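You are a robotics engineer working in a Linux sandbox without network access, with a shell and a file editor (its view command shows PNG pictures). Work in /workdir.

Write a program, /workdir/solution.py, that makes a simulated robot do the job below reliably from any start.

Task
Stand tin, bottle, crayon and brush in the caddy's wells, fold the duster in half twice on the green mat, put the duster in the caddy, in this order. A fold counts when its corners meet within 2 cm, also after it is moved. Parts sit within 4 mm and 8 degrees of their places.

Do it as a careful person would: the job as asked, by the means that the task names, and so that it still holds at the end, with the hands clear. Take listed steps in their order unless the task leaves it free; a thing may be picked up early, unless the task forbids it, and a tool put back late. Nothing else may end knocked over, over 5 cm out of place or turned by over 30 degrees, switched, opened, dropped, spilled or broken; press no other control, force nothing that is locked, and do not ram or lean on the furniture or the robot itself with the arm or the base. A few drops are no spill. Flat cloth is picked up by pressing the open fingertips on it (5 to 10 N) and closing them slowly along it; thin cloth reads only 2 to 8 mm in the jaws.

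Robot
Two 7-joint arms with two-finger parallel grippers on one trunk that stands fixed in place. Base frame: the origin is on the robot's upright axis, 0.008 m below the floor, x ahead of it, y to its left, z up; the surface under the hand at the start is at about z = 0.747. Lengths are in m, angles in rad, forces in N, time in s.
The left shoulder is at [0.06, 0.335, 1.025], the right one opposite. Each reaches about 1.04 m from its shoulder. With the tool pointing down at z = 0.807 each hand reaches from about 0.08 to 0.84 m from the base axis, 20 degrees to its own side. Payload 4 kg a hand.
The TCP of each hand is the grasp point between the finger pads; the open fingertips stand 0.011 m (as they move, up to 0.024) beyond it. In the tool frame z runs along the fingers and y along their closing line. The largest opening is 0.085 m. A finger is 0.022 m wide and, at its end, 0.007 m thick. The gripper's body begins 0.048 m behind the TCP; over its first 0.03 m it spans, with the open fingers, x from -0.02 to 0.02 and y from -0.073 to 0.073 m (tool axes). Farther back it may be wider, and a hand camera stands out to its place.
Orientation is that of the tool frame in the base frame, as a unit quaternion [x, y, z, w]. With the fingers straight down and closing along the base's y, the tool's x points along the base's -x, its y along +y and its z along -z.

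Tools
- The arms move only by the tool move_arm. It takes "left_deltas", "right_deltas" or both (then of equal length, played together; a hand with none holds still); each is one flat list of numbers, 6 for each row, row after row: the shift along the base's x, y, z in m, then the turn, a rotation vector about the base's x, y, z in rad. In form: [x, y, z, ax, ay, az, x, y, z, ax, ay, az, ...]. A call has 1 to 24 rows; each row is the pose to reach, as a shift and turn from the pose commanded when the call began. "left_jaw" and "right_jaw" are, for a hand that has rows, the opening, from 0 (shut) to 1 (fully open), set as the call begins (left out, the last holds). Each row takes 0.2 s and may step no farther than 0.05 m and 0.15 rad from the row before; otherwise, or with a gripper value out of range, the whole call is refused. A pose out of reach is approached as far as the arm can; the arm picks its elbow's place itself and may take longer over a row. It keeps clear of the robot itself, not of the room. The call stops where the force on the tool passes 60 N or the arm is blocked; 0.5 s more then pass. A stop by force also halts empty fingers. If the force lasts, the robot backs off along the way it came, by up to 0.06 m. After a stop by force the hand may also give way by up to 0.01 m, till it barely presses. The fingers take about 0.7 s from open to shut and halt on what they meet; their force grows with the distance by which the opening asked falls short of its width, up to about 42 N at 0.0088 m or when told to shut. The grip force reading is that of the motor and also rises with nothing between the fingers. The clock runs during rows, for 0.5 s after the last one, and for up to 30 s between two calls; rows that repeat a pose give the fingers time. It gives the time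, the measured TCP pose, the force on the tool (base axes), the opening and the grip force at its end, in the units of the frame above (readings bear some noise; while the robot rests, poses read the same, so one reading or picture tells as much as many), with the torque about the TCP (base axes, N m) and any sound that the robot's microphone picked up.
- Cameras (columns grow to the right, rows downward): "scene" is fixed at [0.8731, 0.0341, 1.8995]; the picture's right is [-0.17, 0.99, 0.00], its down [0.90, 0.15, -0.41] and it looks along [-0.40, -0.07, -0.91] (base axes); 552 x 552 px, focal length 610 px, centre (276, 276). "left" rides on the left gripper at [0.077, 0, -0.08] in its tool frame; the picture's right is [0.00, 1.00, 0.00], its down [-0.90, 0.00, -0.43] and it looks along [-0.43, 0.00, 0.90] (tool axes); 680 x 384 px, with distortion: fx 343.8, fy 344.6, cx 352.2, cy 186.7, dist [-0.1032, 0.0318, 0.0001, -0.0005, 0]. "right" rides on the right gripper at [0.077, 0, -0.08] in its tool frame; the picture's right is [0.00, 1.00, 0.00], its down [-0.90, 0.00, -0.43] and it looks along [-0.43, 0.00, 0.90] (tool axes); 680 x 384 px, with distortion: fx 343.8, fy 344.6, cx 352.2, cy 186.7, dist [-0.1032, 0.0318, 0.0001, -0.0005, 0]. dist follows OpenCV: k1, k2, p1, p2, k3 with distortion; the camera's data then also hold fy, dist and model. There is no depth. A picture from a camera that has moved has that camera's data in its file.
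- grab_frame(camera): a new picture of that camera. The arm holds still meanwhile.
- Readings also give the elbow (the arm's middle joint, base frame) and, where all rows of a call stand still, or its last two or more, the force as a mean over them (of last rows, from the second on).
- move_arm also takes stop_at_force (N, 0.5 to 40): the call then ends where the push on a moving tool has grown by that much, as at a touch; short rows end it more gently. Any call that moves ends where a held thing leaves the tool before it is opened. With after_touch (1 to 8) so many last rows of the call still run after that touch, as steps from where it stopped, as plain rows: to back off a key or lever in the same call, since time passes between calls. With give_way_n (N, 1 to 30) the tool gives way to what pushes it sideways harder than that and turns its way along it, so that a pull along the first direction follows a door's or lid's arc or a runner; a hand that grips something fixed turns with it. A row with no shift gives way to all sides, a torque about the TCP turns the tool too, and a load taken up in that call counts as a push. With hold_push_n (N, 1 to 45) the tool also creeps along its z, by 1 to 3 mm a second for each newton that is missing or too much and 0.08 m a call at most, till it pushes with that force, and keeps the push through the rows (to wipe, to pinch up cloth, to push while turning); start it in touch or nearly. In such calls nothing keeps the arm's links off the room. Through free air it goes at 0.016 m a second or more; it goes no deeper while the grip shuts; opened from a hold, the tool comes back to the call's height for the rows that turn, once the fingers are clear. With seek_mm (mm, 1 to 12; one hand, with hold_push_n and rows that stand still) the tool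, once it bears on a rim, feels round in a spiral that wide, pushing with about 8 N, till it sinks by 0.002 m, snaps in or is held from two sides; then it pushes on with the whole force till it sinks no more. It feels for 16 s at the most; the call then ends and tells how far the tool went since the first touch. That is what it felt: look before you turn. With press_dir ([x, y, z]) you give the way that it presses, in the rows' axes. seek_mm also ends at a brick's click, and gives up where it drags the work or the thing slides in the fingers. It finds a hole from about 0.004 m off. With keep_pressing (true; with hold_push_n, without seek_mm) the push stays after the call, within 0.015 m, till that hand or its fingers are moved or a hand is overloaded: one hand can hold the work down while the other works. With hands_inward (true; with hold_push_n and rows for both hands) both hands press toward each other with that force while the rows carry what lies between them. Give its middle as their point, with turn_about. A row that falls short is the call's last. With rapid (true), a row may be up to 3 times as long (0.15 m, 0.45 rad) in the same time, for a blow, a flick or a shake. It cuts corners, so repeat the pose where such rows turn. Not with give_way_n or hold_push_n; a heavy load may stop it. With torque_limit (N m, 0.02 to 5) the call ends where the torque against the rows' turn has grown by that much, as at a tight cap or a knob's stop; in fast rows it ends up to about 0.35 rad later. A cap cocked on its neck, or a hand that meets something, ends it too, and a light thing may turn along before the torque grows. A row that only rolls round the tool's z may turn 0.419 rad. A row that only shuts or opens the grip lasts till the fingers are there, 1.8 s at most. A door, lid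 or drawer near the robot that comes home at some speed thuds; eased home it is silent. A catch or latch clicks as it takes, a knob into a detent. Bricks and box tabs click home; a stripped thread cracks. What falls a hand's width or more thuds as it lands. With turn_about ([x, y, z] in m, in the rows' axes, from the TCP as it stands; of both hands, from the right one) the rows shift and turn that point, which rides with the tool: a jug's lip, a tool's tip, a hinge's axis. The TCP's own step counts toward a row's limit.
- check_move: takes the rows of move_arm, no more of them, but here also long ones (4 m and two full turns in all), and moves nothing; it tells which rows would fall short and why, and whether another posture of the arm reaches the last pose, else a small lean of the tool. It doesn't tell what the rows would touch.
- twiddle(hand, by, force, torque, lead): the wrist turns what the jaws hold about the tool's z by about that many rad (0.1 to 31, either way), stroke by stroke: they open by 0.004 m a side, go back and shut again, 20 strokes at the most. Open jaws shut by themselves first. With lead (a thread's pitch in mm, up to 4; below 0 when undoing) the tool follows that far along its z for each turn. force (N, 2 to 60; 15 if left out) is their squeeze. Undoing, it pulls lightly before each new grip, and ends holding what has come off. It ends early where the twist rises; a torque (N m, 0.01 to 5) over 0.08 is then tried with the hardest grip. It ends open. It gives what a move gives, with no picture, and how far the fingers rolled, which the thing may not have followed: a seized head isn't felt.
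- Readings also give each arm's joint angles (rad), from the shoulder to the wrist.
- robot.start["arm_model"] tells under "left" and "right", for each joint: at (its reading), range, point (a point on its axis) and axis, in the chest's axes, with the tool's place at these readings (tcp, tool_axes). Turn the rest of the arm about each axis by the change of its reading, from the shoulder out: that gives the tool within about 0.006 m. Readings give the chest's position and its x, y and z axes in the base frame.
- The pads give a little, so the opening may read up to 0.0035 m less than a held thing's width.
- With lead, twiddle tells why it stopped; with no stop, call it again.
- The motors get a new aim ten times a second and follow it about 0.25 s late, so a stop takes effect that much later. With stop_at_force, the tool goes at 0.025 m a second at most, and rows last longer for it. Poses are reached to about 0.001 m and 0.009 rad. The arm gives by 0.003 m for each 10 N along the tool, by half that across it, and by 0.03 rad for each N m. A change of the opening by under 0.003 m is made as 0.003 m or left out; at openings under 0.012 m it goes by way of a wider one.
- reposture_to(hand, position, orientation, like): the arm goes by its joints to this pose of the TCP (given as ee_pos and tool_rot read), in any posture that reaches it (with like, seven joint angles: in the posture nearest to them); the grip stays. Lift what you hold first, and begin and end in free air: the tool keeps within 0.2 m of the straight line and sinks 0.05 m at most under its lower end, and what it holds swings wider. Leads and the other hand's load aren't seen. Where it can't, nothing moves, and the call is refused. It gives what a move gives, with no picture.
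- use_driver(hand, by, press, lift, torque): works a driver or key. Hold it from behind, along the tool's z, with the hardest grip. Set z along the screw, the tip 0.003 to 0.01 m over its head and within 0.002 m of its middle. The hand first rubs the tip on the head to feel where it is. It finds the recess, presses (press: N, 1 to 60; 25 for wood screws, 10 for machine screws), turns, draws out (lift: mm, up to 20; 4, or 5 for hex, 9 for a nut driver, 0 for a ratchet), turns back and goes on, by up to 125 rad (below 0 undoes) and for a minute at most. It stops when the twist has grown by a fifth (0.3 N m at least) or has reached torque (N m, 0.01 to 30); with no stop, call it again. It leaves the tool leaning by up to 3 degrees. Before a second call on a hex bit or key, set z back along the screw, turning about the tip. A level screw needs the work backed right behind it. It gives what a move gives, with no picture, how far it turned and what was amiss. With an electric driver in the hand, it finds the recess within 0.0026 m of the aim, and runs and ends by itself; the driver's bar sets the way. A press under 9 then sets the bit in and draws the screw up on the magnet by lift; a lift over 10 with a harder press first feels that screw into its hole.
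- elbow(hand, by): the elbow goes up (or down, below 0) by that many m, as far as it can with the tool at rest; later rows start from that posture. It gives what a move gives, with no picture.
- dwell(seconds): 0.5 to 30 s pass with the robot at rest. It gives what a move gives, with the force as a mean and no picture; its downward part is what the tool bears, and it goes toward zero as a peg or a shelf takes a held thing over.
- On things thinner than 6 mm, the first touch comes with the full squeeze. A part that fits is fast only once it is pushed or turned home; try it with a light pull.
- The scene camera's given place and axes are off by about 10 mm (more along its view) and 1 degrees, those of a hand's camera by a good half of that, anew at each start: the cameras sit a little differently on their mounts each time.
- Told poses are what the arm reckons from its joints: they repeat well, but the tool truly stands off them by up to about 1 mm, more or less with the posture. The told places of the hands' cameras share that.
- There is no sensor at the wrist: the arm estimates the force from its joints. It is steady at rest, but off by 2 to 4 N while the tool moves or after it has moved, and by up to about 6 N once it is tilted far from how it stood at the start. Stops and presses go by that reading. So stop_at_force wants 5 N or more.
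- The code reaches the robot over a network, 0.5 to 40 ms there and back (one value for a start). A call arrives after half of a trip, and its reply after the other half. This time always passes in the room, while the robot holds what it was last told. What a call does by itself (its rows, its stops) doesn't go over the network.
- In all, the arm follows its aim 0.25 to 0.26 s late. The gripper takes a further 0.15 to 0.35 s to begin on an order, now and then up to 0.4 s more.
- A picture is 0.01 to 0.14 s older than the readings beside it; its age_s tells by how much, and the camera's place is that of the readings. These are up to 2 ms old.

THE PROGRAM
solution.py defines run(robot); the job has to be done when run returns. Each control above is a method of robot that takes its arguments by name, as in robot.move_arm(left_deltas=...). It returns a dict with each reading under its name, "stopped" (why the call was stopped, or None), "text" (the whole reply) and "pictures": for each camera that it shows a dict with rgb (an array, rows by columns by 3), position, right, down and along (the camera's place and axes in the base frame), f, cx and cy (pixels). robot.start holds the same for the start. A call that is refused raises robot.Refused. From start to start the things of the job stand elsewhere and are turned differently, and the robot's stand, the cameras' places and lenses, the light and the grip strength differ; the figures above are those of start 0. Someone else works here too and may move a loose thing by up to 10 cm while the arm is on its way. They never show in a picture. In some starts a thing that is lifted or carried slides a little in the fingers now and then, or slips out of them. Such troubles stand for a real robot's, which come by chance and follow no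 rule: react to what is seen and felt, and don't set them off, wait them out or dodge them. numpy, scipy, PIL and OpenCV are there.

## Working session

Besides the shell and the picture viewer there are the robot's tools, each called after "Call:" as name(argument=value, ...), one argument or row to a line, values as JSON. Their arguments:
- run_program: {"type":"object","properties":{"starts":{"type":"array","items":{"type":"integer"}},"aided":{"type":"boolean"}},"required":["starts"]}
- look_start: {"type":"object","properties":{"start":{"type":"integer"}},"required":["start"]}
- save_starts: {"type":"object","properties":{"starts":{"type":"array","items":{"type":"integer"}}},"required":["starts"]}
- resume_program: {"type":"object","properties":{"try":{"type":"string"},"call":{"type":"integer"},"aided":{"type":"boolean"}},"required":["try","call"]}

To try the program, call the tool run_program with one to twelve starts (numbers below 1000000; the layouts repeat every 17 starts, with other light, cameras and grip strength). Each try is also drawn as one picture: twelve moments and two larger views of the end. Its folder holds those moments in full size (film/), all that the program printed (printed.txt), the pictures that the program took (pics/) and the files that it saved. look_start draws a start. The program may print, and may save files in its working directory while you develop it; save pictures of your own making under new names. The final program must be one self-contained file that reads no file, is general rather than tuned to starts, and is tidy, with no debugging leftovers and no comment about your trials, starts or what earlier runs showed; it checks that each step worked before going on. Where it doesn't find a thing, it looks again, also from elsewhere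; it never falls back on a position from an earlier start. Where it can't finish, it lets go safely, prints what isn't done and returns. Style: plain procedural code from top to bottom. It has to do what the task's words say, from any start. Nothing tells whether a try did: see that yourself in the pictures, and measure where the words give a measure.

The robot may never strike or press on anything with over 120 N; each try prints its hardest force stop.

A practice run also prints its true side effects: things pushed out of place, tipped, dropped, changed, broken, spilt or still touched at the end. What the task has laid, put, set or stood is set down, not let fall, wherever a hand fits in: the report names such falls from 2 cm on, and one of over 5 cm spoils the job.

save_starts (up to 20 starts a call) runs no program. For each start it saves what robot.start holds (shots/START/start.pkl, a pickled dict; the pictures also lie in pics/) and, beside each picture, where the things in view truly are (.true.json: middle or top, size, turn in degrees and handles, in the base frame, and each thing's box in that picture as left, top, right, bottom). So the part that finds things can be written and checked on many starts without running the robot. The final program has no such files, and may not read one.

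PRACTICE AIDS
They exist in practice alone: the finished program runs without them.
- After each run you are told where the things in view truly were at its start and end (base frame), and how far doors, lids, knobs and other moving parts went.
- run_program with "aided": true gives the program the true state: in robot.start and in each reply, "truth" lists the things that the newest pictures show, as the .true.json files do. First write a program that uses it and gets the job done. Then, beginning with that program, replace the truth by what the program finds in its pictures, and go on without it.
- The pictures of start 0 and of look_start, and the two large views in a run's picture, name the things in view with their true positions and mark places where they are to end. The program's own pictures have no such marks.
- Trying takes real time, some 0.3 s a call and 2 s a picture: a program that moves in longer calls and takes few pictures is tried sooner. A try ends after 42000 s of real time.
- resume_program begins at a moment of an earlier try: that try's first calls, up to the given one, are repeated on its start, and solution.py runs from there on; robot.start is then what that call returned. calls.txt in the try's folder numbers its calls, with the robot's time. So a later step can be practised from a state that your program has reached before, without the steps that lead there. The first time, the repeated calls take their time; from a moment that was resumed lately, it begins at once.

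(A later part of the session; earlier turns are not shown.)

```bash
cd /workdir && cat dev/b_vision.py dev/c_things.py
```

```text
# ---------------------------------------------------------------- pictures

def look(camera):
    """A new picture, with the pose of the hand that took it."""
    reply = S["robot"].grab_frame(camera=camera)
    view = dict(reply["pictures"][camera], camera=camera)
    view["hands"] = {hand: tool_pose(hand) + (opening(hand),) for hand in HANDS}
    keep(view, reply)  # DBG
    return view


def camera_pose(view):
    """The camera's place and axes (as rows), corrected for how it sits on its mount."""
    mount = S["mount"][view["camera"]]
    axes = np.array([view["right"], view["down"], view["along"]])
    return view["position"] + mount[:3] @ axes, turn(mount[3:]).T @ axes


def lens(view):
    matrix = np.array([[view["f"], 0, view["cx"] - 0.5], [0, view.get("fy", view["f"]), view["cy"] - 0.5], [0, 0, 1]])
    return matrix, np.array(view.get("dist", np.zeros(5)), float)


def project(view, points):
    place, axes = camera_pose(view)
    matrix, (k1, k2, p1, p2, k3) = lens(view)
    local = (np.asarray(points) - place) @ axes.T
    depth = np.maximum(local[..., 2], 0.005)
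    x, y = np.clip(local[..., 0] / depth, -3, 3), np.clip(local[..., 1] / depth, -3, 3)
    r = x * x + y * y
    bulge = 1 + r * (k1 + r * (k2 + r * k3))
    return np.stack([matrix[0, 2] + matrix[0, 0] * (x * bulge + 2 * p1 * x * y + p2 * (r + 2 * x * x)),
                     matrix[1, 2] + matrix[1, 1] * (y * bulge + 2 * p2 * x * y + p1 * (r + 2 * y * y))], -1)


def sample(image, pixels):
    """The image's values at these pixels, zero outside it."""
    grid = np.asarray(pixels, np.float32)
    flat = grid.reshape(-1, 2)
    padded = np.pad(flat, ((0, -len(flat) % 1024), (0, 0))).reshape(-1, 1024, 2)
    values = cv2.remap(np.asarray(image, np.float32), padded, None, cv2.INTER_LINEAR)
    return values.reshape((-1,) + image.shape[2:])[:len(flat)].reshape(grid.shape[:-1] + image.shape[2:])


def finger_parts(width):
    """The gripper as convex pieces, in tool axes."""
    tip, inner = tip_reach(width), width / 2
    levels = [(0.011, inner, inner + 0.008, tip), (0.011, inner, inner + 0.016, tip - 0.016), (0.012, inner, inner + 0.018, tip - 0.036)]
    links = [(0.015, inner, inner + 0.034, tip - 0.036), (0.02, inner, inner + 0.036, tip - 0.045), (0.02, 0.0, 0.073, -0.07), (0.02, 0.0, 0.073, -0.08)]
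    return [np.array([[sx * x, side * y, z] for x, y0, y1, z in part for sx in (-1, 1) for y in (y0, y1)])
            for side in (-1, 1) for part in (levels, links)]


def unhidden(view):
    """1 where no gripper stands in the way in this picture."""
    if "unhidden" not in view:
        hidden = np.zeros(view["rgb"].shape[:2], np.uint8)
        for hand, (place, axes, width) in view["hands"].items():
            parts = finger_parts(width)
            if hand != view["camera"]:
                parts += [np.array([[x, y, z] for x in (-0.045, 0.095) for y in (-0.05, 0.05) for z in (-0.07, -0.36)])]
            for part in parts:
                points = place + part @ axes.T
                if hand == view["camera"] or ((points - view["position"]) @ view["along"]).min() > 0.02:
                    cv2.fillConvexPoly(hidden, cv2.convexHull(project(view, points).astype(np.int32)), 1)
        view["unhidden"] = 1.0 - cv2.dilate(hidden, np.ones((9, 9))).astype(np.float32)
    return view["unhidden"]


def colours(view):
    """Masks of the colours that the mat and the things of the job have."""
    if "colours" not in view:
        rgb = cv2.GaussianBlur(view["rgb"].astype(np.float32) / 255, (0, 0), 0.7)
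        hue, sat, value = cv2.split(cv2.cvtColor(rgb, cv2.COLOR_RGB2HSV))
        hue = np.where(hue > 330, hue - 360, hue)
        green = (hue > 80) & (hue < 168) & (sat > 0.1)
        level = np.median(value[green]) if green.sum() > 2000 else 0.5
        view["colours"] = {
            "green": green & (value > 0.3 * level),
            "yellow": (hue > 41) & (hue < 72) & ((sat > 0.45) | (sat > 0.15) & (value > 1.3 * level)),
            "cloth": (hue > 38) & (hue < 70) & (sat > 0.15),
            "tan": np.where(value < 0.97, (hue > 29) & (hue < 46), (hue > 35) & (hue < 58)) & (sat > 0.28) & (value > 0.9 * level),
            "caddy": (hue > 10) & (hue < 33) & (sat > 0.25),
            "brown": (hue > 2) & (hue < 36) & (sat > 0.3) & (value < 1.2 * level),
            "orange": (hue > 5) & (hue < 28) & (sat > 0.35) & (value > 0.85 * level),
            "white": (sat < 0.22) & (value > 1.15 * level) & ~(green & (value < 1.5 * level)) | (sat < 0.1) & (value > 0.9 * level),
            "grey": (sat < 0.35) & ~green,
            "black": (value < 0.9 * level) & (sat < 0.42) & ~green | (value < 0.35 * level)}
        view["colours"]["metal"] = view["colours"]["white"] | view["colours"]["grey"] & (value > 0.8 * level)
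    return view["colours"]


def level_grid(centre, half, step, height):
    """A square of points at this height over the mat; rows run along x, columns along y."""
    offsets = np.arange(-half, half, step)
    x, y = np.meshgrid(centre[0] + offsets, centre[1] + offsets, indexing="ij")
    return np.stack([x, y, np.full_like(x, S["table"] + height)], -1)


def colour_map(views, colour, grid):
    """For each grid point, the share of the views that show it in this colour, and whether any shows it."""
    hits, seen = 0.0, 0.0
    for view in views:
        pixels = project(view, grid)
        hits = hits + sample(colours(view)[colour] * unhidden(view), pixels)
        seen = seen + sample(unhidden(view), pixels)
    return hits / np.maximum(seen, 0.5), seen > 0.5


def largest_patch(mask):
    labels, count = ndimage.label(mask)
    return labels == 1 + np.argmax(np.bincount(labels.ravel())[1:]) if count else np.zeros(mask.shape, bool)


def local(frame, points):
    """Base points in a level frame (x, y, yaw) that lies on the mat."""
    return (np.asarray(points) - at_height(frame, 0)) @ turn([0, 0, frame[2]])


def placed(frame, points):
    """Points of a level frame (x, y, yaw) in the base frame."""
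    return at_height(frame, 0) + np.asarray(points, float) @ turn([0, 0, frame[2]]).T


def find_edges(image, pixels, normals, reach, falling=False):
    """The clearest colour step within `reach` pixels along each normal, and its size."""
    offsets = np.arange(-reach - 1.5, reach + 1.51, 0.5)
    across = normals[:, None] * offsets[:, None]
    along = normals[:, None, ::-1] * [1, -1]
    profile = sum(sample(image, pixels[:, None] + across + k * along) for k in (-1, 0, 1)) / 3
    steps = profile[:, :-4] - profile[:, 4:]
    steps = steps if falling else np.linalg.norm(steps, axis=-1)
    offsets = offsets[2:-2]
    peaks = (steps[:, 1:-1] >= steps[:, :-2]) & (steps[:, 1:-1] >= steps[:, 2:])
    liking = np.sqrt(np.maximum(steps[:, 1:-1], 0)) * peaks * np.exp(-0.5 * (offsets[1:-1] / reach) ** 2)
    best, each = 1 + liking.argmax(1), np.arange(len(pixels))
    before, size, after = steps[each, best - 1], steps[each, best], steps[each, best + 1]
    fine = np.clip(0.25 * (after - before) / np.maximum(2 * size - before - after, 1e-3), -0.25, 0.25)
    return pixels + normals * (offsets[best] + fine)[:, None], size * (liking.max(1) > 0)


def picture_normals(view, points, tangents):
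    """Where the points fall in the picture, and the direction to the right of their tangents there."""
    pixels = project(view, points)
    return pixels, unit(project(view, points + 0.0005 * tangents) - pixels)[:, ::-1] * [-1, 1]


# ---------------------------------------------------------------- mat, caddy and cameras

def outline(half_x, half_y, radius, z, spacing):
    """Points and tangents anticlockwise round a rectangle whose corners are rounded with this radius."""
    points, tangents = [], []
    for quarter, (sx, sy) in enumerate([(1, 1), (-1, 1), (-1, -1), (1, -1)]):
        corner = np.array([sx * half_x, sy * half_y, z])
        count = int(np.ceil(radius * np.pi / 2 / spacing))
        for angle in (quarter + (np.arange(count) + 0.5) / max(count, 1)) * np.pi / 2:
            points.append(corner + radius * heading(angle))
            tangents.append(heading(angle + np.pi / 2))
        length = 2 * (half_y if quarter % 2 else half_x)
        count = int(length / spacing)
        for part in (np.arange(count) + 0.5) / max(count, 1):
            tangents.append(heading((quarter + 2) * np.pi / 2))
            points.append(corner + radius * heading((quarter + 1) * np.pi / 2) + part * length * tangents[-1])
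    return np.array(points), np.array(tangents)


def caddy_edges():
    """The edges of the caddy's top face, each with the face on the left of its tangent."""
    points, tangents = outline(*CADDY_HALF, 0, CADDY_TOP, 0.008)
    holes = [(TRAY, outline(TRAY_HALF, TRAY_HALF, 0, CADDY_TOP, 0.008))]
    holes += [([thing["well"], WELL_ROW, 0], outline(*thing["rim"], CADDY_TOP, 0.003)) for thing in THINGS.values()]
    return (np.vstack([points] + [rim[0] + centre for centre, rim in holes]),
            np.vstack([tangents] + [-rim[1] for _, rim in holes]))


def match_caddy(view, frame, search):
    """The caddy's edges in this picture, sought up to `search` pixels from where the frame puts them."""
    points, tangents = caddy_edges()
    pixels, normals = picture_normals(view, placed(frame, points), tangents @ turn([0, 0, frame[2]]).T)
    red = view["rgb"][..., 0].astype(np.float32)
    soft = cv2.GaussianBlur(red, (0, 0), 1.2)
    slopes = np.dstack(np.gradient(soft)[::-1]) * unhidden(view)[..., None]
    arms = pixels - np.median(pixels, 0)
    steps = np.arange(-search, search + 1, 2.0)
    shifts = np.stack(np.meshgrid(steps, steps), -1).reshape(-1, 1, 2)
    warps = [(0, 0)] if search < 15 else [(grow, twist) for grow in (-0.06, -0.03, 0, 0.03, 0.06) for twist in (-0.015, 0.015)]
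    best = -1.0
    for grow, twist in warps:
        warped = pixels + grow * arms + twist * arms[:, ::-1] * [-1, 1]
        scores = np.clip(-(sample(slopes, warped[::2] + shifts) * normals[::2]).sum(-1), 0, 6).sum(1)
        if scores.max() > best:
            best, guess = scores.max(), warped + shifts[scores.argmax()]
    x, y = np.clip(arms / 200, -3, 3).T
    one, zero = np.ones_like(x), np.zeros_like(x)
    flow = np.array([[one, zero, x, y, zero, zero, x * x, x * y], [zero, one, zero, zero, x, y, x * y, y * y]]).transpose(2, 0, 1)
    lever = (normals[:, :, None] * flow).sum(1)
    for reach in (5, 3, 2, 2):
        seen = (sample(unhidden(view), guess + 4 * normals) > 0.99) & (sample(unhidden(view), guess - 4 * normals) > 0.99)
        found, size = find_edges(red, guess, normals, reach, falling=True)
        errors = ((found - guess) * normals).sum(1)
        weights = seen * (size > 7) / (1 + (3 * errors / reach) ** 2)
        guess = guess + flow @ np.linalg.solve(lever.T @ (weights[:, None] * lever) + 0.1 * np.eye(8), lever.T @ (weights * errors))
    good = seen & (size > 7) & (np.abs(errors) < 1.0)
    return dict(view=view, points=points[good], pixels=found[good], normals=normals[good], share=good.sum() / max(seen.sum(), 60))


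def edge_errors(matches, frame):
    return np.concatenate([((project(m["view"], placed(frame, m["points"])) - m["pixels"]) * m["normals"]).sum(1) for m in matches])


def fit_caddy(view, frame, search):
    """The caddy's frame from its edges in this picture, and the share of them that was found."""
    match = match_caddy(view, frame, search)
    if len(match["points"]) > 20:
        frame = least_squares(lambda f: edge_errors([match], f), frame, loss="soft_l1", x_scale=0.005).x
    return frame, match["share"]


def calibrate(views, frame, felt=None):
    """Work out the cameras' mounts, the mat's height (unless it was felt) and the caddy's frame from these pictures of the caddy."""
    cameras = sorted({view["camera"] for view in views})

    def misfit(values, matches):
        S["table"] = felt or values[3]
        S["mount"].update(zip(cameras, values[4:].reshape(-1, 6)))
        return np.r_[edge_errors(matches, values), values[4:] / np.tile(np.repeat([0.005, 0.009], 3), len(cameras)) * 2]

    values = np.concatenate([frame, [S["table"]]] + [S["mount"][camera] for camera in cameras])
    for search in (36, 16, 4):
        matches = [match for match in (match_caddy(view, values, search) for view in views) if match["share"] > 0.6]
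        if len(matches) < 3:
            return None
        values = least_squares(misfit, values, args=(matches,), loss="soft_l1", f_scale=2.0, x_scale=0.005).x
        spread = np.median(np.abs(misfit(values, matches)))
    return values[:3] if spread < 0.6 and len(matches) >= len(views) - 1 else None


def rough_caddy(views):
    """The caddy's frame, but for a half turn, as that of a patch of its colour and size with green round it."""
    grid = level_grid(S["mat"], 0.6, 0.004, 0.02)
    on_mat = (np.abs(local(S["mat"], grid)[..., :2]) < MAT_HALF + 0.01).all(-1)
    wood = (colour_map(views, "caddy", grid)[0] * on_mat - colour_map(views, "green", grid)[0]).astype(np.float32)
    best = (0.0, None)
    for yaw in np.radians(np.arange(0, 180, 2)):
        out = (np.abs(local([0, 0, yaw], level_grid([0, 0], 0.22, 0.004, 0))[..., :2]) - CADDY_HALF).max(-1)
        pattern = (out < 0) * (0.3 + (out > -0.02)) - (out > 0.004) * (out < 0.024)
        scores = cv2.filter2D(wood, -1, (pattern / np.abs(pattern).sum()).astype(np.float32), borderType=cv2.BORDER_CONSTANT)
        if scores.max() > max(best[0], 0.3):
            best = (scores.max(), np.r_[grid.reshape(-1, 3)[scores.argmax(), :2], yaw])
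    return best[1]


def find_caddy(view):
    """The caddy's frame from a picture that shows it whole, or None."""
    rough = rough_caddy([view])
    if rough is None:
        return None
    frame, share = max((fit_caddy(view, rough + [0, 0, half_turn], 20) for half_turn in (0, np.pi)), key=lambda fit: fit[1])
    return frame if share > 0.5 else None


def find_mat(views):
    """The mat's frame, from its near and its left edge: x points away from the robot."""
    grid = level_grid([0.6, 0.0], 0.9, 0.004, 0.0)
    share, seen = colour_map(views, "green", grid)
    patch = ndimage.binary_fill_holes(largest_patch(ndimage.binary_opening(share > 0.4, np.ones((4, 4)))))
    if patch.sum() < 10000:
        return None
    border = grid[patch & ndimage.binary_dilation(seen & ~patch)]

    def straightness(yaw):
        return sum((np.histogram(line, np.arange(-1.3, 1.3, 0.008))[0] ** 2.0).sum() for line in local([0, 0, yaw], border).T[:2])

    yaw = max(np.radians(np.arange(-44.75, 45, 0.5)), key=straightness)
    spread = local([0, 0, yaw], grid[patch])
    middle = placed([0, 0, yaw], [np.percentile(spread[:, 0], 0.2) + MAT_HALF[0], np.percentile(spread[:, 1], 99.8) - MAT_HALF[1], 0])
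    return np.array([middle[0], middle[1], yaw])


# ---------------------------------------------------------------- finding the four things

def facing(thing, eye, points):
    """Which of these points on the thing it doesn't itself hide from the eye (all in its own axes)."""
    heights, radii, _ = zip(*thing["profile"])
    path = points[:, None] + unit(eye - points)[:, None] * np.arange(0.0015, 0.06, 0.002)[:, None]
    out = np.linalg.norm(np.maximum(np.abs(path[..., :2]) - thing["core"], 0), axis=-1)
    inside = (out < np.interp(path[..., 2], heights, radii) - 0.0002) & (path[..., 2] > 0.0002) & (path[..., 2] < heights[-1] - 0.0002)
    return ~inside.any(1) & (points[:, 2] >= thing.get("sunk", 0.0))


def shape(thing):
    """The thing's rings, one for each profile row, and points spread over its coloured bands."""
    if "rings" not in thing:
        rows = thing["profile"]
        thing["rings"] = [outline(*thing["core"], radius, height, 0.003) for height, radius, _ in rows]
        thing["paint"] = {}
        for (z0, r0, colour), (z1, r1, _) in zip(rows, rows[1:]):
            for part in (0.3, 0.7):
                thing["paint"].setdefault(colour, []).extend(outline(*thing["core"], r0 + part * (r1 - r0), z0 + part * (z1 - z0), 0.006)[0])
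        for part in (0.35, 0.75):
            for end in (0, -1):
                thing["paint"].setdefault(rows[end][2], []).extend(thing["rings"][end][0][::2] * [part, part, 1])
        thing["paint"] = {colour: np.array(points) for colour, points in thing["paint"].items()}
    return thing["rings"], thing["paint"]


def body(thing, pose):
    """Points all over the thing in this pose (foot, axes)."""
    return pose[0] + np.vstack([ring[::3] for ring, _ in shape(thing)[0]]) @ pose[1].T


def middle_of(thing, pose):
    return pose[0] + pose[1][:, 2] * thing["profile"][-1][0] / 2


def thing_edges(thing, eye, up):
    """Points and tangents of the edges that show from the eye, all in the thing's own axes; low bare metal mirrors the mat."""
    rows, rings = thing["profile"], shape(thing)[0]
    points, tangents = [], []
    for i, (ring, along) in enumerate(rings):
        outside = np.cross(along, UP)
        sides = [-UP if j < 0 else UP if j == len(rows) - 1 else
                 outside * (rows[j + 1][0] - rows[j][0]) - UP * (rows[j + 1][1] - rows[j][1]) for j in (i - 1, i)]
        below, above = [((eye - ring) * side).sum(1) > 0 for side in sides]
        shows = (below | above) if i in (0, len(rows) - 1) or rows[i][2] != rows[i - 1][2] else (below != above)
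        points += list(ring[shows])
        tangents += list(along[shows])
    for (z0, r0, _), (z1, r1, _) in zip(rows, rows[1:]):
        cosine = (r0 + (r1 - r0) / (z1 - z0) * (eye[2] - z0)) / np.hypot(*eye[:2])
        if abs(cosine) < 0.9 and not any(thing["core"]):
            for angle in bearing(eye) + np.arccos(cosine) * np.array([-1, 1]):
                low, high = r0 * heading(angle) + z0 * UP, r1 * heading(angle) + z1 * UP
                for part in np.arange(0.0015, z1 - z0, 0.003) / (z1 - z0):
                    points.append(low + part * (high - low))
                    tangents.append(unit(high - low))
    points, tangents = np.array(points), np.array(tangents)
    keep = facing(thing, eye, points)
    if rows[-1][2] == "metal":
        keep &= (points[:, 2] >= rows[1][0]) & (points[:, 2] <= rows[2][0]) | (points @ up > up[2] * rows[-1][0] / 2 + 0.008)
    return points[keep], tangents[keep]


def contrast_image(view):
    if "lab" not in view:
        view["lab"] = cv2.cvtColor(view["rgb"].astype(np.float32) / 255, cv2.COLOR_RGB2Lab)
    return view["lab"]


def likeness(view, thing, feet, axes):
    """How much the picture looks like the thing with its foot at each of these nearby places, and how much of it is in view."""
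    middle = feet.mean(0)
    eye = (camera_pose(view)[0] - middle) @ axes
    centre = axes[:, 2] * thing["profile"][-1][0] / 2
    shifts = (project(view, feet + centre) - project(view, middle + centre))[:, None]
    points, tangents = thing_edges(thing, eye, axes[2])
    pixels, normals = picture_normals(view, middle + points[::2] @ axes.T, tangents[::2] @ axes.T)
    across = normals * max(2.0, 0.002 * view["f"] / np.linalg.norm(eye))
    seen = sample(unhidden(view), pixels + shifts)
    steps = np.linalg.norm(sample(contrast_image(view), pixels + shifts + across) - sample(contrast_image(view), pixels + shifts - across), axis=-1)
    score = ((np.minimum(steps / 22, 1) * seen).sum(1) / np.maximum(seen.sum(1), 5)) ** 2
    rim = project(view, middle + points @ axes.T)
    for colour, points in shape(thing)[1].items():
        pixels = project(view, middle + points @ axes.T)
        mirrors_mat = (colour == "metal") & (points @ axes[2] < (points @ axes[2]).max() - 0.0015)
        pixels = pixels[facing(thing, eye, points) & ~mirrors_mat & (np.linalg.norm(pixels[:, None] - rim, axis=-1).min(1) > 1.6)]
        if len(pixels) > 2:
            pixels = pixels + shifts
            hits = sample(colours(view)[colour] * unhidden(view), pixels).sum(1)
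            score = score * (0.1 + 0.9 * (hits + 1) / (sample(unhidden(view), pixels).sum(1) + 2)) ** 0.6
    return score, seen.mean(1)


def fit_thing(view, thing, pose, loose, frame=np.eye(3), reaches=(7, 4, 2.5, 2.5)):
    """Fit a pose (foot, axes) to the thing's edges; `loose` is how far it may shift along and turn about the frame's axes.

    Gives the pose and the share of the edges in view that were found."""
    centre = middle_of(thing, pose)

    def moved(values):
        spin = turn(frame @ (values * loose)[3:])
        return centre + frame @ (values * loose)[:3] + spin @ (pose[0] - centre), spin @ pose[1]

    def misfit(values):
        foot, axes = moved(values)
        return np.r_[((project(view, foot + points[good] @ axes.T) - found[good]) * normals[good]).sum(1), np.tile(values, 4) * 0.3]

    values = np.zeros(6)
    for reach in reaches:
        foot, axes = moved(values)
        points, tangents = thing_edges(thing, (camera_pose(view)[0] - foot) @ axes, axes[2])
        pixels, normals = picture_normals(view, foot + points @ axes.T, tangents @ axes.T)
        found, size = find_edges(contrast_image(view), pixels, normals, reach)
        seen = sample(unhidden(view), pixels) > 0.99
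        good = seen & (size > 4)
        if good.sum() < 10:
            return pose, 0.0
        values = least_squares(misfit, values, loss="cauchy", f_scale=reach / 4, max_nfev=15).x
    return moved(values), (np.abs(misfit(values)[:good.sum()]) < 1.5).sum() / max(seen.sum(), len(points) / 3)


def attitudes(thing, fallen):
    """The ways in which the thing can stand, or else rest after a fall, with the height of its foot's middle."""
    upright = [turn([0, 0, yaw]) for yaw in (np.arange(10) * np.pi / 10 if any(thing["core"]) else [0])]
    lying = [turn([0, 0, yaw]) @ turn([np.pi / 2, 0, 0]) for yaw in np.arange(20) * np.pi / 10]
    choices = lying + [axes @ turn([np.pi, 0, 0]) for axes in upright if thing["profile"][-1][0] < 0.04] if fallen else upright
    return [(axes, -body(thing, (np.zeros(3), axes))[:, 2].min()) for axes in choices]


def ground(points):
    """The height over the mat of what a thing would rest on at these places."""
    inner = local(S["caddy"], points)
    on_caddy = (np.abs(inner[..., :2]) < CADDY_HALF).all(-1)
    return np.where((np.abs((inner - TRAY)[..., :2]) < TRAY_HALF).all(-1), TRAY_FLOOR, on_caddy * CADDY_TOP)


def search_thing(views, thing, centres, fallen=False):
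    """The likeliest poses of the thing within 4 cm of these places, best first, as (score, pose)."""
    found = []
    for centre in centres:
        showing = [view for view in views if sample(unhidden(view), project(view, level_grid(centre, 0.041, 0.04, 0.02))).max() > 0]
        for axes, height in attitudes(thing, fallen) if showing else []:
            middles = level_grid(centre, 0.041, 0.0035, height).reshape(-1, 3)
            feet = middles + ground(middles)[:, None] * UP - middle_of(thing, (0, axes)) * [1, 1, 0]
            scores, seen = np.array([likeness(view, thing, feet, axes) for view in showing]).transpose(1, 0, 2)
            score = (scores * seen ** 3).sum(0) / np.maximum((seen ** 3).sum(0), 0.7)
            score *= (np.abs(local(S["mat"], feet)[:, :2]) < MAT_HALF + 0.005).all(1)
            found.append((score.max(), (feet[score.argmax()], axes)))
    return sorted(found, key=lambda each: -each[0])


def mat_places():
    """Places that cover the part of the mat which the arms reach."""
    return placed(S["mat"], [[x, y, 0] for x in np.arange(-0.30, 0.2, 0.08) for y in np.arange(-0.4, 0.41, 0.08)])


def rate_thing(view, thing, pose):
    """The pose fitted where the thing rests, and how well it then agrees with the picture (0 to 1)."""
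    fits = []
    for tilt, weight in ((0.0, 1.0), (0.04, 0.75)):
        fitted, share = fit_thing(view, thing, pose, np.array([0.01, 0.01, 0, tilt, tilt, 0.3]))
        fits.append((weight * share ** 3 * likeness(view, thing, fitted[0][None], fitted[1])[0][0] ** 0.5, fitted))
        if not 0.06 < fits[0][0] < 0.5:
            break
    return max(fits, key=lambda fit: fit[0] * (fit[1][1][:, 2] @ pose[1][:, 2] > np.cos(0.15)))


def spot_thing(view, thing, near):
    """The pose of the thing where it stands or lies near this place in a close picture, or None."""
    fits = [(0.2, None)]
    for fallen in (False, True):
        if max(fit[0] for fit in fits) < 0.6:
            fits += [rate_thing(view, thing, pose) for _, pose in search_thing([view], thing, [near], fallen)[:4]]
    print('   spot', np.round([f[0] for f in fits[1:]], 2), (max(fits, key=lambda fit: fit[0])[1] or [np.zeros(1)])[0].round(3))  # DBG
    return max(fits, key=lambda fit: fit[0])[1]


def likely_places(views, thing, fallen):
    """Where on the mat the thing seems to be in these pictures, likeliest first."""
    rated = [max((rate_thing(view, thing, pose) for view in views), key=lambda fit: fit[0]) + (score,)
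             for score, pose in search_thing(views, thing, mat_places(), fallen)[:10] if score > 0.05]
    poses = []
    for _, pose, _ in sorted(rated, key=lambda each: -each[0] * each[2] ** 0.5):
        if all(np.linalg.norm(middle_of(thing, pose) - middle_of(thing, other)) > 0.03 for other in poses):
            poses.append(pose)
    return poses[:3]
```

```bash
cd /workdir && cat dev/d_stand.py; ls; ls runs 2>/dev/null | tail -30; cat dev/w.sh dev/r.sh dev/rp.py dev/mk.sh dev/zoom.py dev/s.py dev/v2.py
```

```text
# ---------------------------------------------------------------- getting to know the bench

def look_from(hand, target, distance, aside=0.0, lean=0.0):
    """A picture of the target, with the camera turned `aside` from the arm's own direction."""
    travel(hand, *viewpoint(hand, target, distance, bearing(target - SHOULDER[hand]) + aside, lean), JAW)
    return look(hand)


def survey(hand, round_=0):
    """Pictures from high up that together show the mat; each round looks from other places."""
    park(other_hand(hand))
    places = placed(S["mat"], [[-0.14 + 0.07 * (round_ % 2), y, 0] for y in (0.15, -0.12)])
    return [look_from(hand, place, 0.46, S["mat"][2] - bearing(place - SHOULDER[hand]) + 0.4 * round_, 0.3) for place in places]


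def locate_caddy(views):
    """Find the caddy in these pictures or in new ones, and then in one from right above it."""
    for round_ in range(3):
        rough = rough_caddy(views)
        for _ in range(2):
            if rough is not None:
                view = look_from("right", at_height(rough, CADDY_TOP), 0.38, 0.5 * round_, 0.3)
                frame = find_caddy(view)
                if frame is not None:
                    S["caddy"] = frame
                    return view
                rough = rough_caddy([view])
        views = survey("right", round_)
    raise RuntimeError("the caddy was not found")


def feel_table():
    """The mat's height from a light touch on the tray's floor, or None."""
    park("left")
    spot = placed(S["caddy"], TRAY + (TRAY_FLOOR + tip_reach(0) + 0.012) * UP)
    spot -= 0.05 * heading(bearing(spot - SHOULDER["right"]))
    travel("right", spot, reaching("right", spot + 0.1 * UP, tool_axes(0.0)), 0.0)
    touched = not shift("right", -0.024 * UP, speed=0.012, stop_at_force=6)
    height = tool_pose("right")[0][2] - tip_reach(0) + 0.0005 - TRAY_FLOOR
    return height if touched and abs(height - S["table"]) < 0.008 else None


def learn_bench():
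    """Find mat, caddy and things, and work out how the cameras sit on the hands."""
    move(jaws={hand: JAW for hand in HANDS}, wait=2,
         **{hand: [(np.array([0.56, -0.23 * SENSE[hand], 1.16]), tool_axes(0, 0.45))] for hand in HANDS})
    overview = [look(hand) for hand in HANDS]
    S["mat"] = find_mat(overview)
    if S["mat"] is None:
        S["mat"] = find_mat(overview + [look("scene")])
    if S["mat"] is None:
        raise RuntimeError("the green mat was not found")
    for round_ in range(3):
        park("left")
        views = [locate_caddy(overview)]
        views += [look_from("right", placed(S["caddy"], [0, y, CADDY_TOP]), 0.25, aside + 0.2 * round_)
                  for y, aside in ((0.09, -1.6), (-0.03, -0.2), (0.09, 1.1), (0.05, 2.3))]
        park("right")
        views += [look_from("left", at_height(S["caddy"], CADDY_TOP), 0.33, aside + 0.2 * round_) for aside in (1.3, 0, -1.6)]
        frame = calibrate(views, S["caddy"])
        if frame is not None:
            break
        S["mount"] = {camera: np.zeros(6) for camera in S["mount"]}
        S["table"] = TABLE_GUESS
    else:
        raise RuntimeError("the cameras could not be checked against the caddy")
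    S["caddy"] = frame
    print('cal0', S["caddy"].round(4), round(S["table"], 4))  # DBG
    frame = calibrate(views, frame, feel_table())
    S["caddy"] = S["caddy"] if frame is None else frame
    S["mat"] = find_mat(overview)
    print('cal', S["caddy"].round(4), round(S["table"], 4), S["mat"].round(3), tr('caddy'))  # DBG
    views = overview + survey("right")
    for name, thing in THINGS.items():
        S["poses"][name] = next(iter(likely_places(views[1:], thing, False)), None)
    note_duster(views)


def note_duster(views):
    """Remember where the duster lies, so that the fingers keep off it."""
    grid = level_grid(S["mat"], 0.55, 0.004, 0.008)
    on_mat = (np.abs(local(S["mat"], grid)[..., :2]) < MAT_HALF).all(-1)
    patch = largest_patch(ndimage.binary_opening((colour_map(views, "yellow", grid)[0] > 0.7) & on_mat, np.ones((2, 2))))
    heights = np.minimum(ndimage.distance_transform_edt(patch) * 0.006, 0.05)
    S["heap"] = (grid + heights[..., None] * UP)[::2, ::2][patch[::2, ::2]]


# ---------------------------------------------------------------- standing the things in their wells

def well_place(name, height):
    return placed(S["caddy"], [THINGS[name]["well"], WELL_ROW, height])


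def obstacles(name):
    """Points on the other things, the caddy and the duster."""
    points = [body(THINGS[other], pose) for other, pose in S["poses"].items() if other != name and pose is not None]
    caddy = [outline(*CADDY_HALF, 0, z, 0.008)[0] for z in (0.01, CADDY_TOP - 0.002)]
    caddy += [[[x, y, CADDY_TOP - 0.002] for x in np.linspace(-0.11, 0.11, 23) for y in (0.078, 0.1, 0.125)]]
    return np.vstack(points + [placed(S["caddy"], np.vstack(caddy)), S["heap"]])


def clearance(place, axes, width, points):
    """How far the gripper and its camera stay from these points."""
    tip, inner = tip_reach(width), width / 2
    own = (points - place) @ axes
    own[:, 1] = np.abs(own[:, 1])
    boxes = np.array([[[-0.011, inner - 0.008, tip - 0.016], [0.011, inner + 0.010, tip]],
                      [[-0.012, inner - 0.008, tip - 0.036], [0.012, inner + 0.018, tip - 0.016]],
                      [[-0.02, 0.0, -0.08], [0.02, max(inner + 0.034, 0.062), tip - 0.05]],
                      [[-0.02, inner, tip - 0.05], [0.02, inner + 0.034, tip - 0.036]],
                      [[-0.047, 0.0, -0.3], [0.047, 0.064, -0.07]],
                      [[0.04, 0.0, -0.18], [0.11, 0.04, -0.068]]])[:, :, None]
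    return np.linalg.norm(np.maximum(np.maximum(boxes[:, 0] - own, own - boxes[:, 1]), 0), axis=-1).min()


def grips(thing, pose, lean):
    """The tool poses with this lean that hold the thing by two opposite sides, as (place, axes, width)."""
    top, radius = thing["profile"][-1][0], max(row[1] for row in thing["profile"])
    upright = abs(pose[1][2, 2]) > 0.7
    if any(thing["core"]):
        yaws = bearing(pose[1][:, 0]) + np.pi / 2 * np.array([0, 1, 2, 3] if upright else [1, 3])
    else:
        yaws = np.arange(24) * np.pi / 12 if upright else bearing(pose[1][:, 2]) + np.array([0, np.pi])
    for yaw in yaws:
        axes = tool_axes(yaw, lean)
        width = 2 * (radius + np.abs(axes[:, 1] @ pose[1])[:2] @ thing["core"])
        dip = 0.011 * abs(np.sin(lean))
        if top > 0.04:
            spot, beyond = pose[0] + 0.039 * pose[1][:, 2], 0.010
        else:
            spot, beyond = pose[0] + (0.0205 + dip * upright) * pose[1][:, 2], 0.0045
        lowest = body(thing, pose)[:, 2].min() + 0.0015
        spot[2] += max(0, lowest - (spot[2] - beyond * np.cos(lean) - dip))
        yield spot + (beyond - tip_reach(width)) * axes[:, 2], axes, width


def merit(hand, place, axes, width, points):
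    """How good a tool pose is for taking or leaving a thing; below 0 it can't be used."""
    if not (in_reach(hand, place, axes) and in_reach(hand, place + 0.09 * UP, axes)):
        return -1.0
    room = min(clearance(place - back * axes[:, 2], axes, width, points) for back in (0, 0.02, 0.05))
    twist = abs(arm_angles(hand, place, axes)[3])
    return 1 + min(room, 0.012) / 0.004 - 0.03 * twist ** 2 - 0.6 * (twist > 2.4)


def plan_carry(hand, name, pose, goal, tips=(0.0,), yaws=np.arange(24) * np.pi / 12):
    """The best way to take the thing and leave its lowest middle at the goal, tipped by one of `tips`.

    Gives (merit, tool pose that takes it, width, tool pose that leaves it), or None."""
    thing, points, best = THINGS[name], obstacles(name), None
    for tip in tips:
        for lean in ((0, 0.15, 0.3, 0.45, 0.6) if tip == 0 else (-0.4, -0.55)):
            for place, axes, width in grips(thing, pose, lean):
                taking = merit(hand, place, axes, width + 0.02, points) - abs(lean)
                tipped = turn(tip * axes[:, 1])
                if taking < 0 or best and taking + 4 < best[0] or tip and (tipped @ pose[1])[2, 2] < pose[1][2, 2] + 0.9:
                    continue
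                for yaw in yaws:
                    spin = turn([0, 0, yaw - bearing((tipped @ pose[1])[:, 0])]) @ tipped
                    hanging = (body(thing, pose) - place) @ spin.T
                    end = goal - np.r_[(spin @ (middle_of(thing, pose) - place))[:2], hanging[:, 2].min()]
                    leaving = merit(hand, end, spin @ axes, width + 0.012, points[points[:, 2] > goal[2] + 0.014])
                    if leaving > 0 and (best is None or taking + leaving > best[0]):
                        best = (taking + leaving, (place, axes), width, (end, spin @ axes))
    return best


def free_places(name, near):
    """Places on the mat in both hands' reach with room round them, the nearest first."""
    places = level_grid([0.48, 0.0], 0.2, 0.04, 0).reshape(-1, 3)
    places = places[(np.abs(local(S["mat"], places)[:, :2]) < MAT_HALF - 0.06).all(1) & (ground(places) == 0)]
    room = np.linalg.norm((places[:, None] - obstacles(name))[..., :2], axis=-1).min(1)
    return places[np.argsort(0.1 * np.linalg.norm(places - near, axis=1) - np.minimum(room, 0.10))]


def plan_step(name, pose):
    """The next carry that brings the thing nearer to standing in its well, as (hand, plan, whether it ends in the well)."""
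    thing = THINGS[name]
    if pose[1][2, 2] > 0.7:
        yaws = S["caddy"][2] + np.pi / 2 + (np.array([0, np.pi]) if any(thing["core"]) else np.arange(24) * np.pi / 12)
        for hand in HANDS[::-1]:
            plan = plan_carry(hand, name, pose, well_place(name, WELL_FLOOR), yaws=yaws)
            if plan:
                return hand, plan, True
    goals = free_places(name, pose[0])[:2]
    for tip in (np.pi / 2, 0.0):
        yaws = np.arange(24) * np.pi / 12 if tip else np.arange(-2, 3) * 0.25 - np.pi / 2
        plans = [(hand, plan_carry(hand, name, pose, goal, (tip,), yaws), False) for hand in HANDS for goal in goals]
        if any(each[1] for each in plans):
            return max((each for each in plans if each[1]), key=lambda each: each[1][0])
    raise RuntimeError(f"the {name} is out of reach")


def look_at_thing(name, near, aside=-1.1):
    hand = "right" if np.linalg.norm((near - SHOULDER["right"])[:2]) < 0.85 else "left"
    park(other_hand(hand))
    return look_from(hand, at_height(near, 0.03), 0.22, aside)


def locate_thing(name):
    """The thing's pose from a close look; where it is not as last seen, search the whole mat for it."""
    thing, last = THINGS[name], S["poses"][name]
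    if last is not None:
        view = look_at_thing(name, middle_of(thing, last))
        pose = spot_thing(view, thing, middle_of(thing, last))
        if pose:
            return pose
    for round_ in range(3):
        views = survey(HANDS[round_ != 1], round_)
        note_duster(views)
        for fallen in (False, True):
            for guess in likely_places(views, thing, fallen):
                near = middle_of(thing, guess)
                view = look_at_thing(name, near, (-1.1, 1.1, 0.0)[round_])
                pose = spot_thing(view, thing, near)
                if pose:
                    return pose
    raise RuntimeError(f"the {name} was not found")


def take_thing(hand, name, grip, width):
    """Close the fingers on the thing, unless it is no longer where it was seen."""
    thing, (place, axes) = THINGS[name], grip
    clear = body(thing, S["poses"][name])[:, 2].max() + 0.04 - place[2]
    if not travel(hand, place - clear / -axes[2, 2] * axes[:, 2], axes, width + 0.02):
        return False
    for final in (False, True):
        rating, pose = rate_thing(look(hand), thing, S["poses"][name])
        off = pose[0] - S["poses"][name][0]
        print('   take', round(rating, 2), (off * 1000).round(1), (1000 * (middle_of(thing, pose) - tr(name, 'centre'))).round(1))  # DBG
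        if rating < 0.15 or np.linalg.norm(off) > 0.005:
            return False
        S["poses"][name], place = pose, place + off
        if not final and not go(hand, place, axes, speed=0.025, stop_at_force=10, wait=1):
            return False
    set_jaw(hand, width - 0.007)
    return abs(opening(hand) - width) < 0.004


def in_hand(hand, held):
    """The pose of a thing that lies at `held` in the tool's frame."""
    place, axes = tool_pose(hand)
    return place + axes @ held[0], axes @ held[1]


def in_tool(hand, pose):
    place, axes = tool_pose(hand)
    return (pose[0] - place) @ axes, axes.T @ pose[1]


def seen_in_hand(view, hand, thing, held):
    """Where the thing shows in the fingers, which let it slide down and turn a little between them; None if it doesn't."""
    (foot, axes), across = in_hand(hand, held), tool_pose(hand)[1][:, 1]
    level = unit(np.cross(UP, across))
    frame = np.column_stack([level, across, np.cross(level, across)])
    fits = []
    for slide in (0.0, -0.004, 0.004, 0.008, 0.012, 0.016, 0.02, 0.024):
        pose, share = fit_thing(view, thing, (foot + slide * frame[:, 2], axes),
                                np.array([0.0005, 0.0003, 0.002, 0.004, 0.02, 0.015]), frame, (6, 3, 2.5))
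        fits.append((share - 2 * abs(slide) - 0.5 * np.linalg.norm(pose[1][:, 2] - axes[:, 2]), pose))
        if share > 0.92:
            break
    share, pose = max(fits, key=lambda fit: fit[0])
    print('   in hand', round(share, 2), len(fits), (1000 * (in_tool(hand, pose)[0] - held[0])).round(1), np.degrees(Rotation.from_matrix(in_tool(hand, pose)[1] @ held[1].T).as_rotvec()).round(1))  # DBG
    return in_tool(hand, pose) if share > 0.5 else None


def lower_thing(hand, held, height):
    """Lower the held thing till it bears, and give the height of its foot then."""
    shift(hand, (S["table"] + height - 0.004 - in_hand(hand, held)[0][2]) * UP, speed=0.012, stop_at_force=6)
    return in_hand(hand, held)[0][2] - S["table"]


def insert_thing(hand, name, held, width, first_sight):
    """Line the held thing up with its well and lower it in. Tells whether it went down to the well's floor."""
    thing = THINGS[name]
    for attempt in range(4):
        view = look(hand)
        frame, share = fit_caddy(view, S["caddy"], 8)
        print('   caddy', round(share, 2), (1000 * (frame - S["caddy"])).round(1))  # DBG
        sight = seen_in_hand(view, hand, thing, held)
        if share < 0.4 or abs(opening(hand) - width) > 0.004:
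            return False
        S["caddy"] = frame
        if sight and (first_sight is None or np.linalg.norm(body(thing, sight) - body(thing, first_sight), axis=1).max() > 0.0012):
            held = first_sight = sight
        foot, axes = in_hand(hand, held)
        print('   held err', (1000 * (middle_of(thing, (foot, axes)) - tr(name, 'centre'))).round(1), 'tilt', np.degrees(np.arccos(min(1, axes[2, 2]))).round(1), tr(name, 'tilt'))  # DBG
        spin = turn(np.cross(axes[:, 2], UP))
        if any(thing["core"]):
            spin = turn([0, 0, wrap(frame[2] + np.pi / 2 - bearing((spin @ axes)[:, 0]), np.pi)]) @ spin
        axes = spin @ tool_pose(hand)[1]
        settle(hand, well_place(name, CADDY_TOP + 0.003) - axes @ held[0], axes)
        height = lower_thing(hand, held, WELL_FLOOR)
        print('   lowered', round(height, 4))  # DBG
        if height > CADDY_TOP + 0.002:
            foot, axes = in_hand(hand, held)
            held, height = in_tool(hand, (at_height(foot, CADDY_TOP), axes)), CADDY_TOP
        elif height > WELL_FLOOR + 0.005 and attempt > 0:
            shift(hand, 0.0, wait=5, hold_push_n=6, seek_mm=3 + attempt, press_dir=[0, 0, -1])
            height = in_hand(hand, held)[0][2] - S["table"]
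            say('   seek %.4f' % height, hand)  # DBG
        if height < WELL_FLOOR + 0.005:
            return True
        shift(hand, (CADDY_TOP + 0.006 - height) * UP, speed=0.05, wait=1)
    return False


def passing_height(thing, held, width, mark, points):
    """The least height of the TCP at which the hand and the held thing pass over these points at a waymark."""
    place, axes = pose_at(mark)
    camera = [[0.11, y, -0.068] for y in (-0.04, 0.04)]
    hull = np.vstack([body(thing, held), camera] + finger_parts(width)) @ axes.T
    gaps = np.linalg.norm((points - place)[:, :2], axis=1)[:, None] - np.linalg.norm(hull[:, :2], axis=1)
    return 0.013 + (points[:, 2:] - hull[:, 2])[gaps < 0.018].max(initial=S["table"] - hull[:, 2].min())


def carry_thing(hand, name, held, end, above):
    """Carry the held thing to `above` over the tool pose `end`, by a low way that bends round what is tall."""
    points = obstacles(name)
    first, last = waymarks(hand, [end])
    parts = np.linspace(0, 1, 3 + int(max(np.linalg.norm((last - first)[:3]) / 0.016, np.linalg.norm((last - first)[3:]) / 0.1)))
    side = np.r_[heading(bearing(last - first) + np.pi / 2), np.zeros(4)]
    ways = [first + np.outer(parts, last - first) + np.outer(np.sin(np.pi * parts), bow * side) for bow in (0, -0.05, 0.05, -0.1, 0.1)]
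    costs = []
    for way in ways:
        needed = np.array([passing_height(THINGS[name], held, opening(hand), mark, points) for mark in way])
        needed[[0, -1]] = np.maximum(needed[[0, -1]], [first[2] + 0.01, last[2] + above])
        way[:, 2] = (needed - 0.6 * np.linalg.norm(way[:, None, :2] - way[:, :2], axis=-1)).max(1)
        length = np.linalg.norm(np.diff(way[:, :3], axis=0), axis=1).sum()
        usable = (np.abs(local(S["mat"], way[:, :3])[:, :2]) < MAT_HALF - 0.04).all() and all(in_reach(hand, *pose_at(mark)) for mark in way)
        costs.append(length * (way[:, 2].mean() - min(first[2], last[2])) + (not usable) * (1 + (way is not ways[0])))
    way = ways[np.argmin(costs)]
    return move(speed=0.12, wait=1, **{hand: [pose_at(mark) for mark in way]})


def let_go(hand, width):
    """Open the fingers a little and draw them back."""
    set_jaw(hand, width + 0.012, wait=3)
    shift(hand, -0.055 * tool_pose(hand)[1][:, 2] + 0.01 * UP, speed=0.1)


def check_caddy(target):
    """A close picture of this place on the caddy (in its own frame), which is looked for anew if it has moved."""
    park("left")
    for _ in range(3):
        view = look_from("right", placed(S["caddy"], target), 0.26, -0.6)
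        frame, share = fit_caddy(view, S["caddy"], 14)
        if share > 0.55:
            S["caddy"] = frame
            return view
        locate_caddy([view])
    raise RuntimeError("the caddy was lost from sight")


def is_seated(view, name):
    """Whether the picture shows the thing standing on the floor of its well."""
    thing = dict(THINGS[name], sunk=CADDY_TOP - WELL_FLOOR)
    home = (well_place(name, WELL_FLOOR), turn([0, 0, S["caddy"][2] + np.pi / 2]))
    pose, share = fit_thing(view, thing, home, np.array([0.001, 0.001, 0.0003, 0.01, 0.01, 0.02]), reaches=(4, 2.5, 2.5))
    score = likeness(view, thing, pose[0][None], pose[1])[0][0]
    top = pose[0] + (shape(thing)[0][-1][0] * [0.6, 0.6, 1]) @ pose[1].T
    coloured = sample(colours(view)[thing["profile"][-1][2]], project(view, top)).mean()
    print('   seated?', name, round(share, 2), round(score, 2), round(coloured, 2), (1000 * (pose[0] - home[0])).round(1), tr(name))  # DBG
    seated = share > 0.6 and score > 0.12 and coloured > 0.4 and np.linalg.norm(pose[0] - home[0]) < 0.0045 and pose[1][2, 2] > np.cos(0.14)
    if seated:
        S["poses"][name] = pose
    return seated


def stand_thing(name):
    """Stand one thing in its well; one that has fallen is first stood up on the mat."""
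    thing = THINGS[name]
    for _ in range(10):
        pose = S["poses"][name] = locate_thing(name)
        hand, (_, grip, width, end), to_well = plan_step(name, pose)
        print(name, S["now"]["time"], hand, to_well, 'merit', round(_, 2), 'lean', np.linalg.norm(split_turn(grip[1])[1]).round(2), 'yaws', round(split_turn(grip[1])[0], 2), round(split_turn(end[1])[0], 2))  # DBG
        park(other_hand(hand))
        if not take_thing(hand, name, grip, width):
            let_go(hand, width + 0.008)
            continue
        grip, held = tool_pose(hand), in_tool(hand, S["poses"][name])
        squared = turn(np.cross(held[1][:, 2], unit(held[1][:, 2] * [1, 0, 1]))) @ held[1]
        held = (middle_of(thing, held) * [1, 0, 1] - middle_of(thing, (0, squared)), squared)
        sight = seen_in_hand(look(hand), hand, thing, held)
        arrived = carry_thing(hand, name, held, end, CADDY_TOP - WELL_FLOOR + 0.015)
        done = arrived and to_well and insert_thing(hand, name, held, width, sight)
        if not done and opening(hand) > width - 0.005:
            if to_well or not arrived:
                spare = free_places(name, grip[0])[0] - np.r_[middle_of(thing, pose)[:2], body(thing, pose)[:, 2].min()]
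                end = (grip[0] + spare, grip[1])
                carry_thing(hand, name, held, end, 0.015)
            go(hand, end[0] + 0.02 * UP, end[1], speed=0.08)
            shift(hand, -0.026 * UP, speed=0.012, stop_at_force=6)
        S["poses"][name] = in_hand(hand, held)
        let_go(hand, width)
        if to_well and is_seated(check_caddy([thing["well"] / 2, WELL_ROW - 0.02, CADDY_TOP]), name):
            return
    raise RuntimeError(f"the {name} would not go into its well")
__pycache__
dev
pics
runs
shots
solution.py
start0
033_start4
034_start2
035_start4
036_start14
037_start2
038_start2
039_start2
040_start2
041_start2
042_start2
043_start2
044_start2
045_start2
046_start2
047_start4
048_start14
049_start12
050_start2
051_start100
051_start101
051_start102
051_start103
051_start104
051_start105
051_start106
051_start107
051_start108
051_start109
051_start110
051_start111
#!/bin/bash
# w.sh scale ncols run[:first[:last]]... ; only the pictures of rounds unless ALL=1
cd /workdir; python3 - "$@" <<'P'
import sys,glob,cv2,re,os,numpy as np
sc,nc=float(sys.argv[1]),int(sys.argv[2]); ims=[]
for a in sys.argv[3:]:
    R,*ab=a.split(':'); ab=[int(x) for x in ab]+[0,9999][len(ab):]; R='runs/'+R
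    ns={int(l.split()[0]) for l in open(R+'/log.txt') if re.search('ROUND|FOLD|STOWED',l)}
    ims+=[cv2.imread(f) for f in sorted(glob.glob(R+'/d[0-9]*.png')) for n in [int(f.split('/d')[-1][:3])] if ab[0]<=n<=ab[1] and (os.environ.get('ALL') or n in ns)]
    if not os.environ.get('PACK'): ims+=[np.zeros((360,360,3),np.uint8)]*(-len(ims)%nc)
ims+=[np.zeros((360,360,3),np.uint8)]*(-len(ims)%nc)
o=np.vstack([np.hstack(ims[i:i+nc]) for i in range(0,len(ims),nc)]);cv2.imwrite('dev/t.png',cv2.resize(o,None,fx=sc,fy=sc,interpolation=cv2.INTER_AREA))
P
#!/bin/bash
# r.sh n scale ncols : logs and all pictures of the last n runs
cd /workdir; for r in $(ls runs | tail -${1:-1}); do echo $r; dev/l.sh $r "duster area|  corner "; done; ALL=1 dev/w.sh ${2:-0.75} ${3:-4} $(ls runs | tail -${1:-1})
import sys,pickle
for a in sys.argv[1:]:
    R,n=a.split(':'); n=int(n)
    P=pickle.load(open('/workdir/runs/%s/pics.pkl'%R,'rb'))[n-1]
    l=[l for l in open('/workdir/runs/%s/calls.txt'%R) if 'grab_frame' in l]
    N=len(pickle.load(open('/workdir/runs/%s/pics.pkl'%R,'rb')))
    pickle.dump(dict(S=P['S'],t=P['t'],p=P['hands']['left'][0]),open('/workdir/dev/rp/%s_%d.pkl'%(R,n),'wb'))
    print(R,n,P['t'],l[n-1+len(l)-N].strip()[:50])
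#!/bin/bash
cd /workdir; cat dev/[a-h]_*.py dev/x_dbg.py ${1:-dev/z_run.py} > solution.py; python3 -m py_compile solution.py; python3 dev/chk.py; date
# zoom.py run half pics... : all four true corners per picture (columns = pictures)
import pickle,numpy as np,cv2,sys,os
os.chdir('/tmp'); sys.path.insert(0,'/workdir')
import solution as s
P=pickle.load(open('/workdir/runs/%s/pics.pkl'%sys.argv[1],'rb')); half=float(sys.argv[2]); cols=[]; K=eval(os.environ.get('K','range(4)'))
for n in map(int,sys.argv[3:]):
    p=P[n-1]; s.S.update(p['S']); ims=[]
    oc=np.array([t for t in p['truth'] if t['name']=='duster'][0]['own_corners'])
    for c in oc[list(K)]:
        a,px=s.ortho([p],c,half,int(os.environ.get('N',200)))
        a=np.clip((a-np.percentile(a,80,axis=(0,1)))*1.8+[215,200,110],0,255).astype(np.uint8)
        cv2.circle(a,px(c),2,(255,0,0)); cv2.putText(a,'%d z%.0f'%(n,1000*(c[2]-s.S['table'])),(3,14),0,.45,(255,255,255)); ims.append(a)
    cols.append(np.vstack(ims))
cv2.imwrite('/workdir/dev/t.png',np.hstack(cols)[...,::-1])
import sys,glob,re
for R in sorted(glob.glob('/workdir/runs/%s*'%sys.argv[1])):
    o=[]
    for l in open(R+'/log.txt'):
        if 'CLOTH' in l: o=[]
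        elif 'ROUND' in l: o.append(' '+re.search(r'area (\S+)',l).group(1).replace('0.','').replace('1.0','10'))
        elif 'by hem' in l: o.append('O' if 'over' in l else 'H')
        elif 'kite' in l: m=re.search(r'kite \[ *(\d+)',l); o.append('K'+(m.group(1)[:2] if m else '-'))
        elif 'fetch' in l: o.append('F')
        elif 'untuck' in l: o.append('t')
        elif 'uncurl' in l: o.append('c')
        elif 'CYCLE' in l: o.append(' <%d>\n   '%l.count('True'))
        elif 'FAILED' in l: o.append(' FAILED')
    print(R[18:],''.join(o))
import sys,glob,re,numpy as np
def mx(l):
    c=np.array(eval(l[l.index('[['):])); d=np.linalg.norm(c[:,None]-c,axis=-1).max(); return '%d(%s)'%(d,','.join(map(str,np.ptp(c,axis=0))))
for R in sorted(glob.glob('/workdir/runs/%s*'%sys.argv[1])):
    on=False
    for l in open(R+'/log.txt'):
        if 'VARIANT' in l: on=True; o=[R[23:]+':'+l.split()[0],'/'.join(str(v) for k,v in eval(l[l.index('{'):]).items() if k!='bias')]
        elif not on: continue
        elif 'pinched' in l: o.append('p'+','.join('%d'%round(1e4*float(x)) for x in re.findall(r'\], ([0-9.]+)\)',l)))
        elif 'FOLD1' in l: o.append('F1 %s %s'%(re.search(r'\[[^]]*\]',l).group().replace('0.',''),sorted(eval(re.search(r'gaps (\[[^]]*\])',l).group(1)))[:2]))
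        elif 'peek' in l: o.append('%s'%sorted(eval(re.search(r'gaps (\[[^]]*\])',l).group(1)))[:2])
        elif 'FOLD2' in l or 'STOWED' in l: o.append('%s %s a%s'%('F2' if 'FOLD2' in l else 'ST',re.search(r'\[[^]]*\]',l).group().replace('0.',''),re.search(r'area 0.(\S+)',l).group(1)))
        elif ' own [' in l: o.append(mx(l))
        elif 'SQUARED' in l or 'HELD' in l: o.append(l.split()[1][:2]+' '+mx(l))
        elif '!' in l: o.append(l.split()[1])
        elif 'CYCLE' in l: on=False; print(' '.join(o),'<%d>'%l.count('True'))
```

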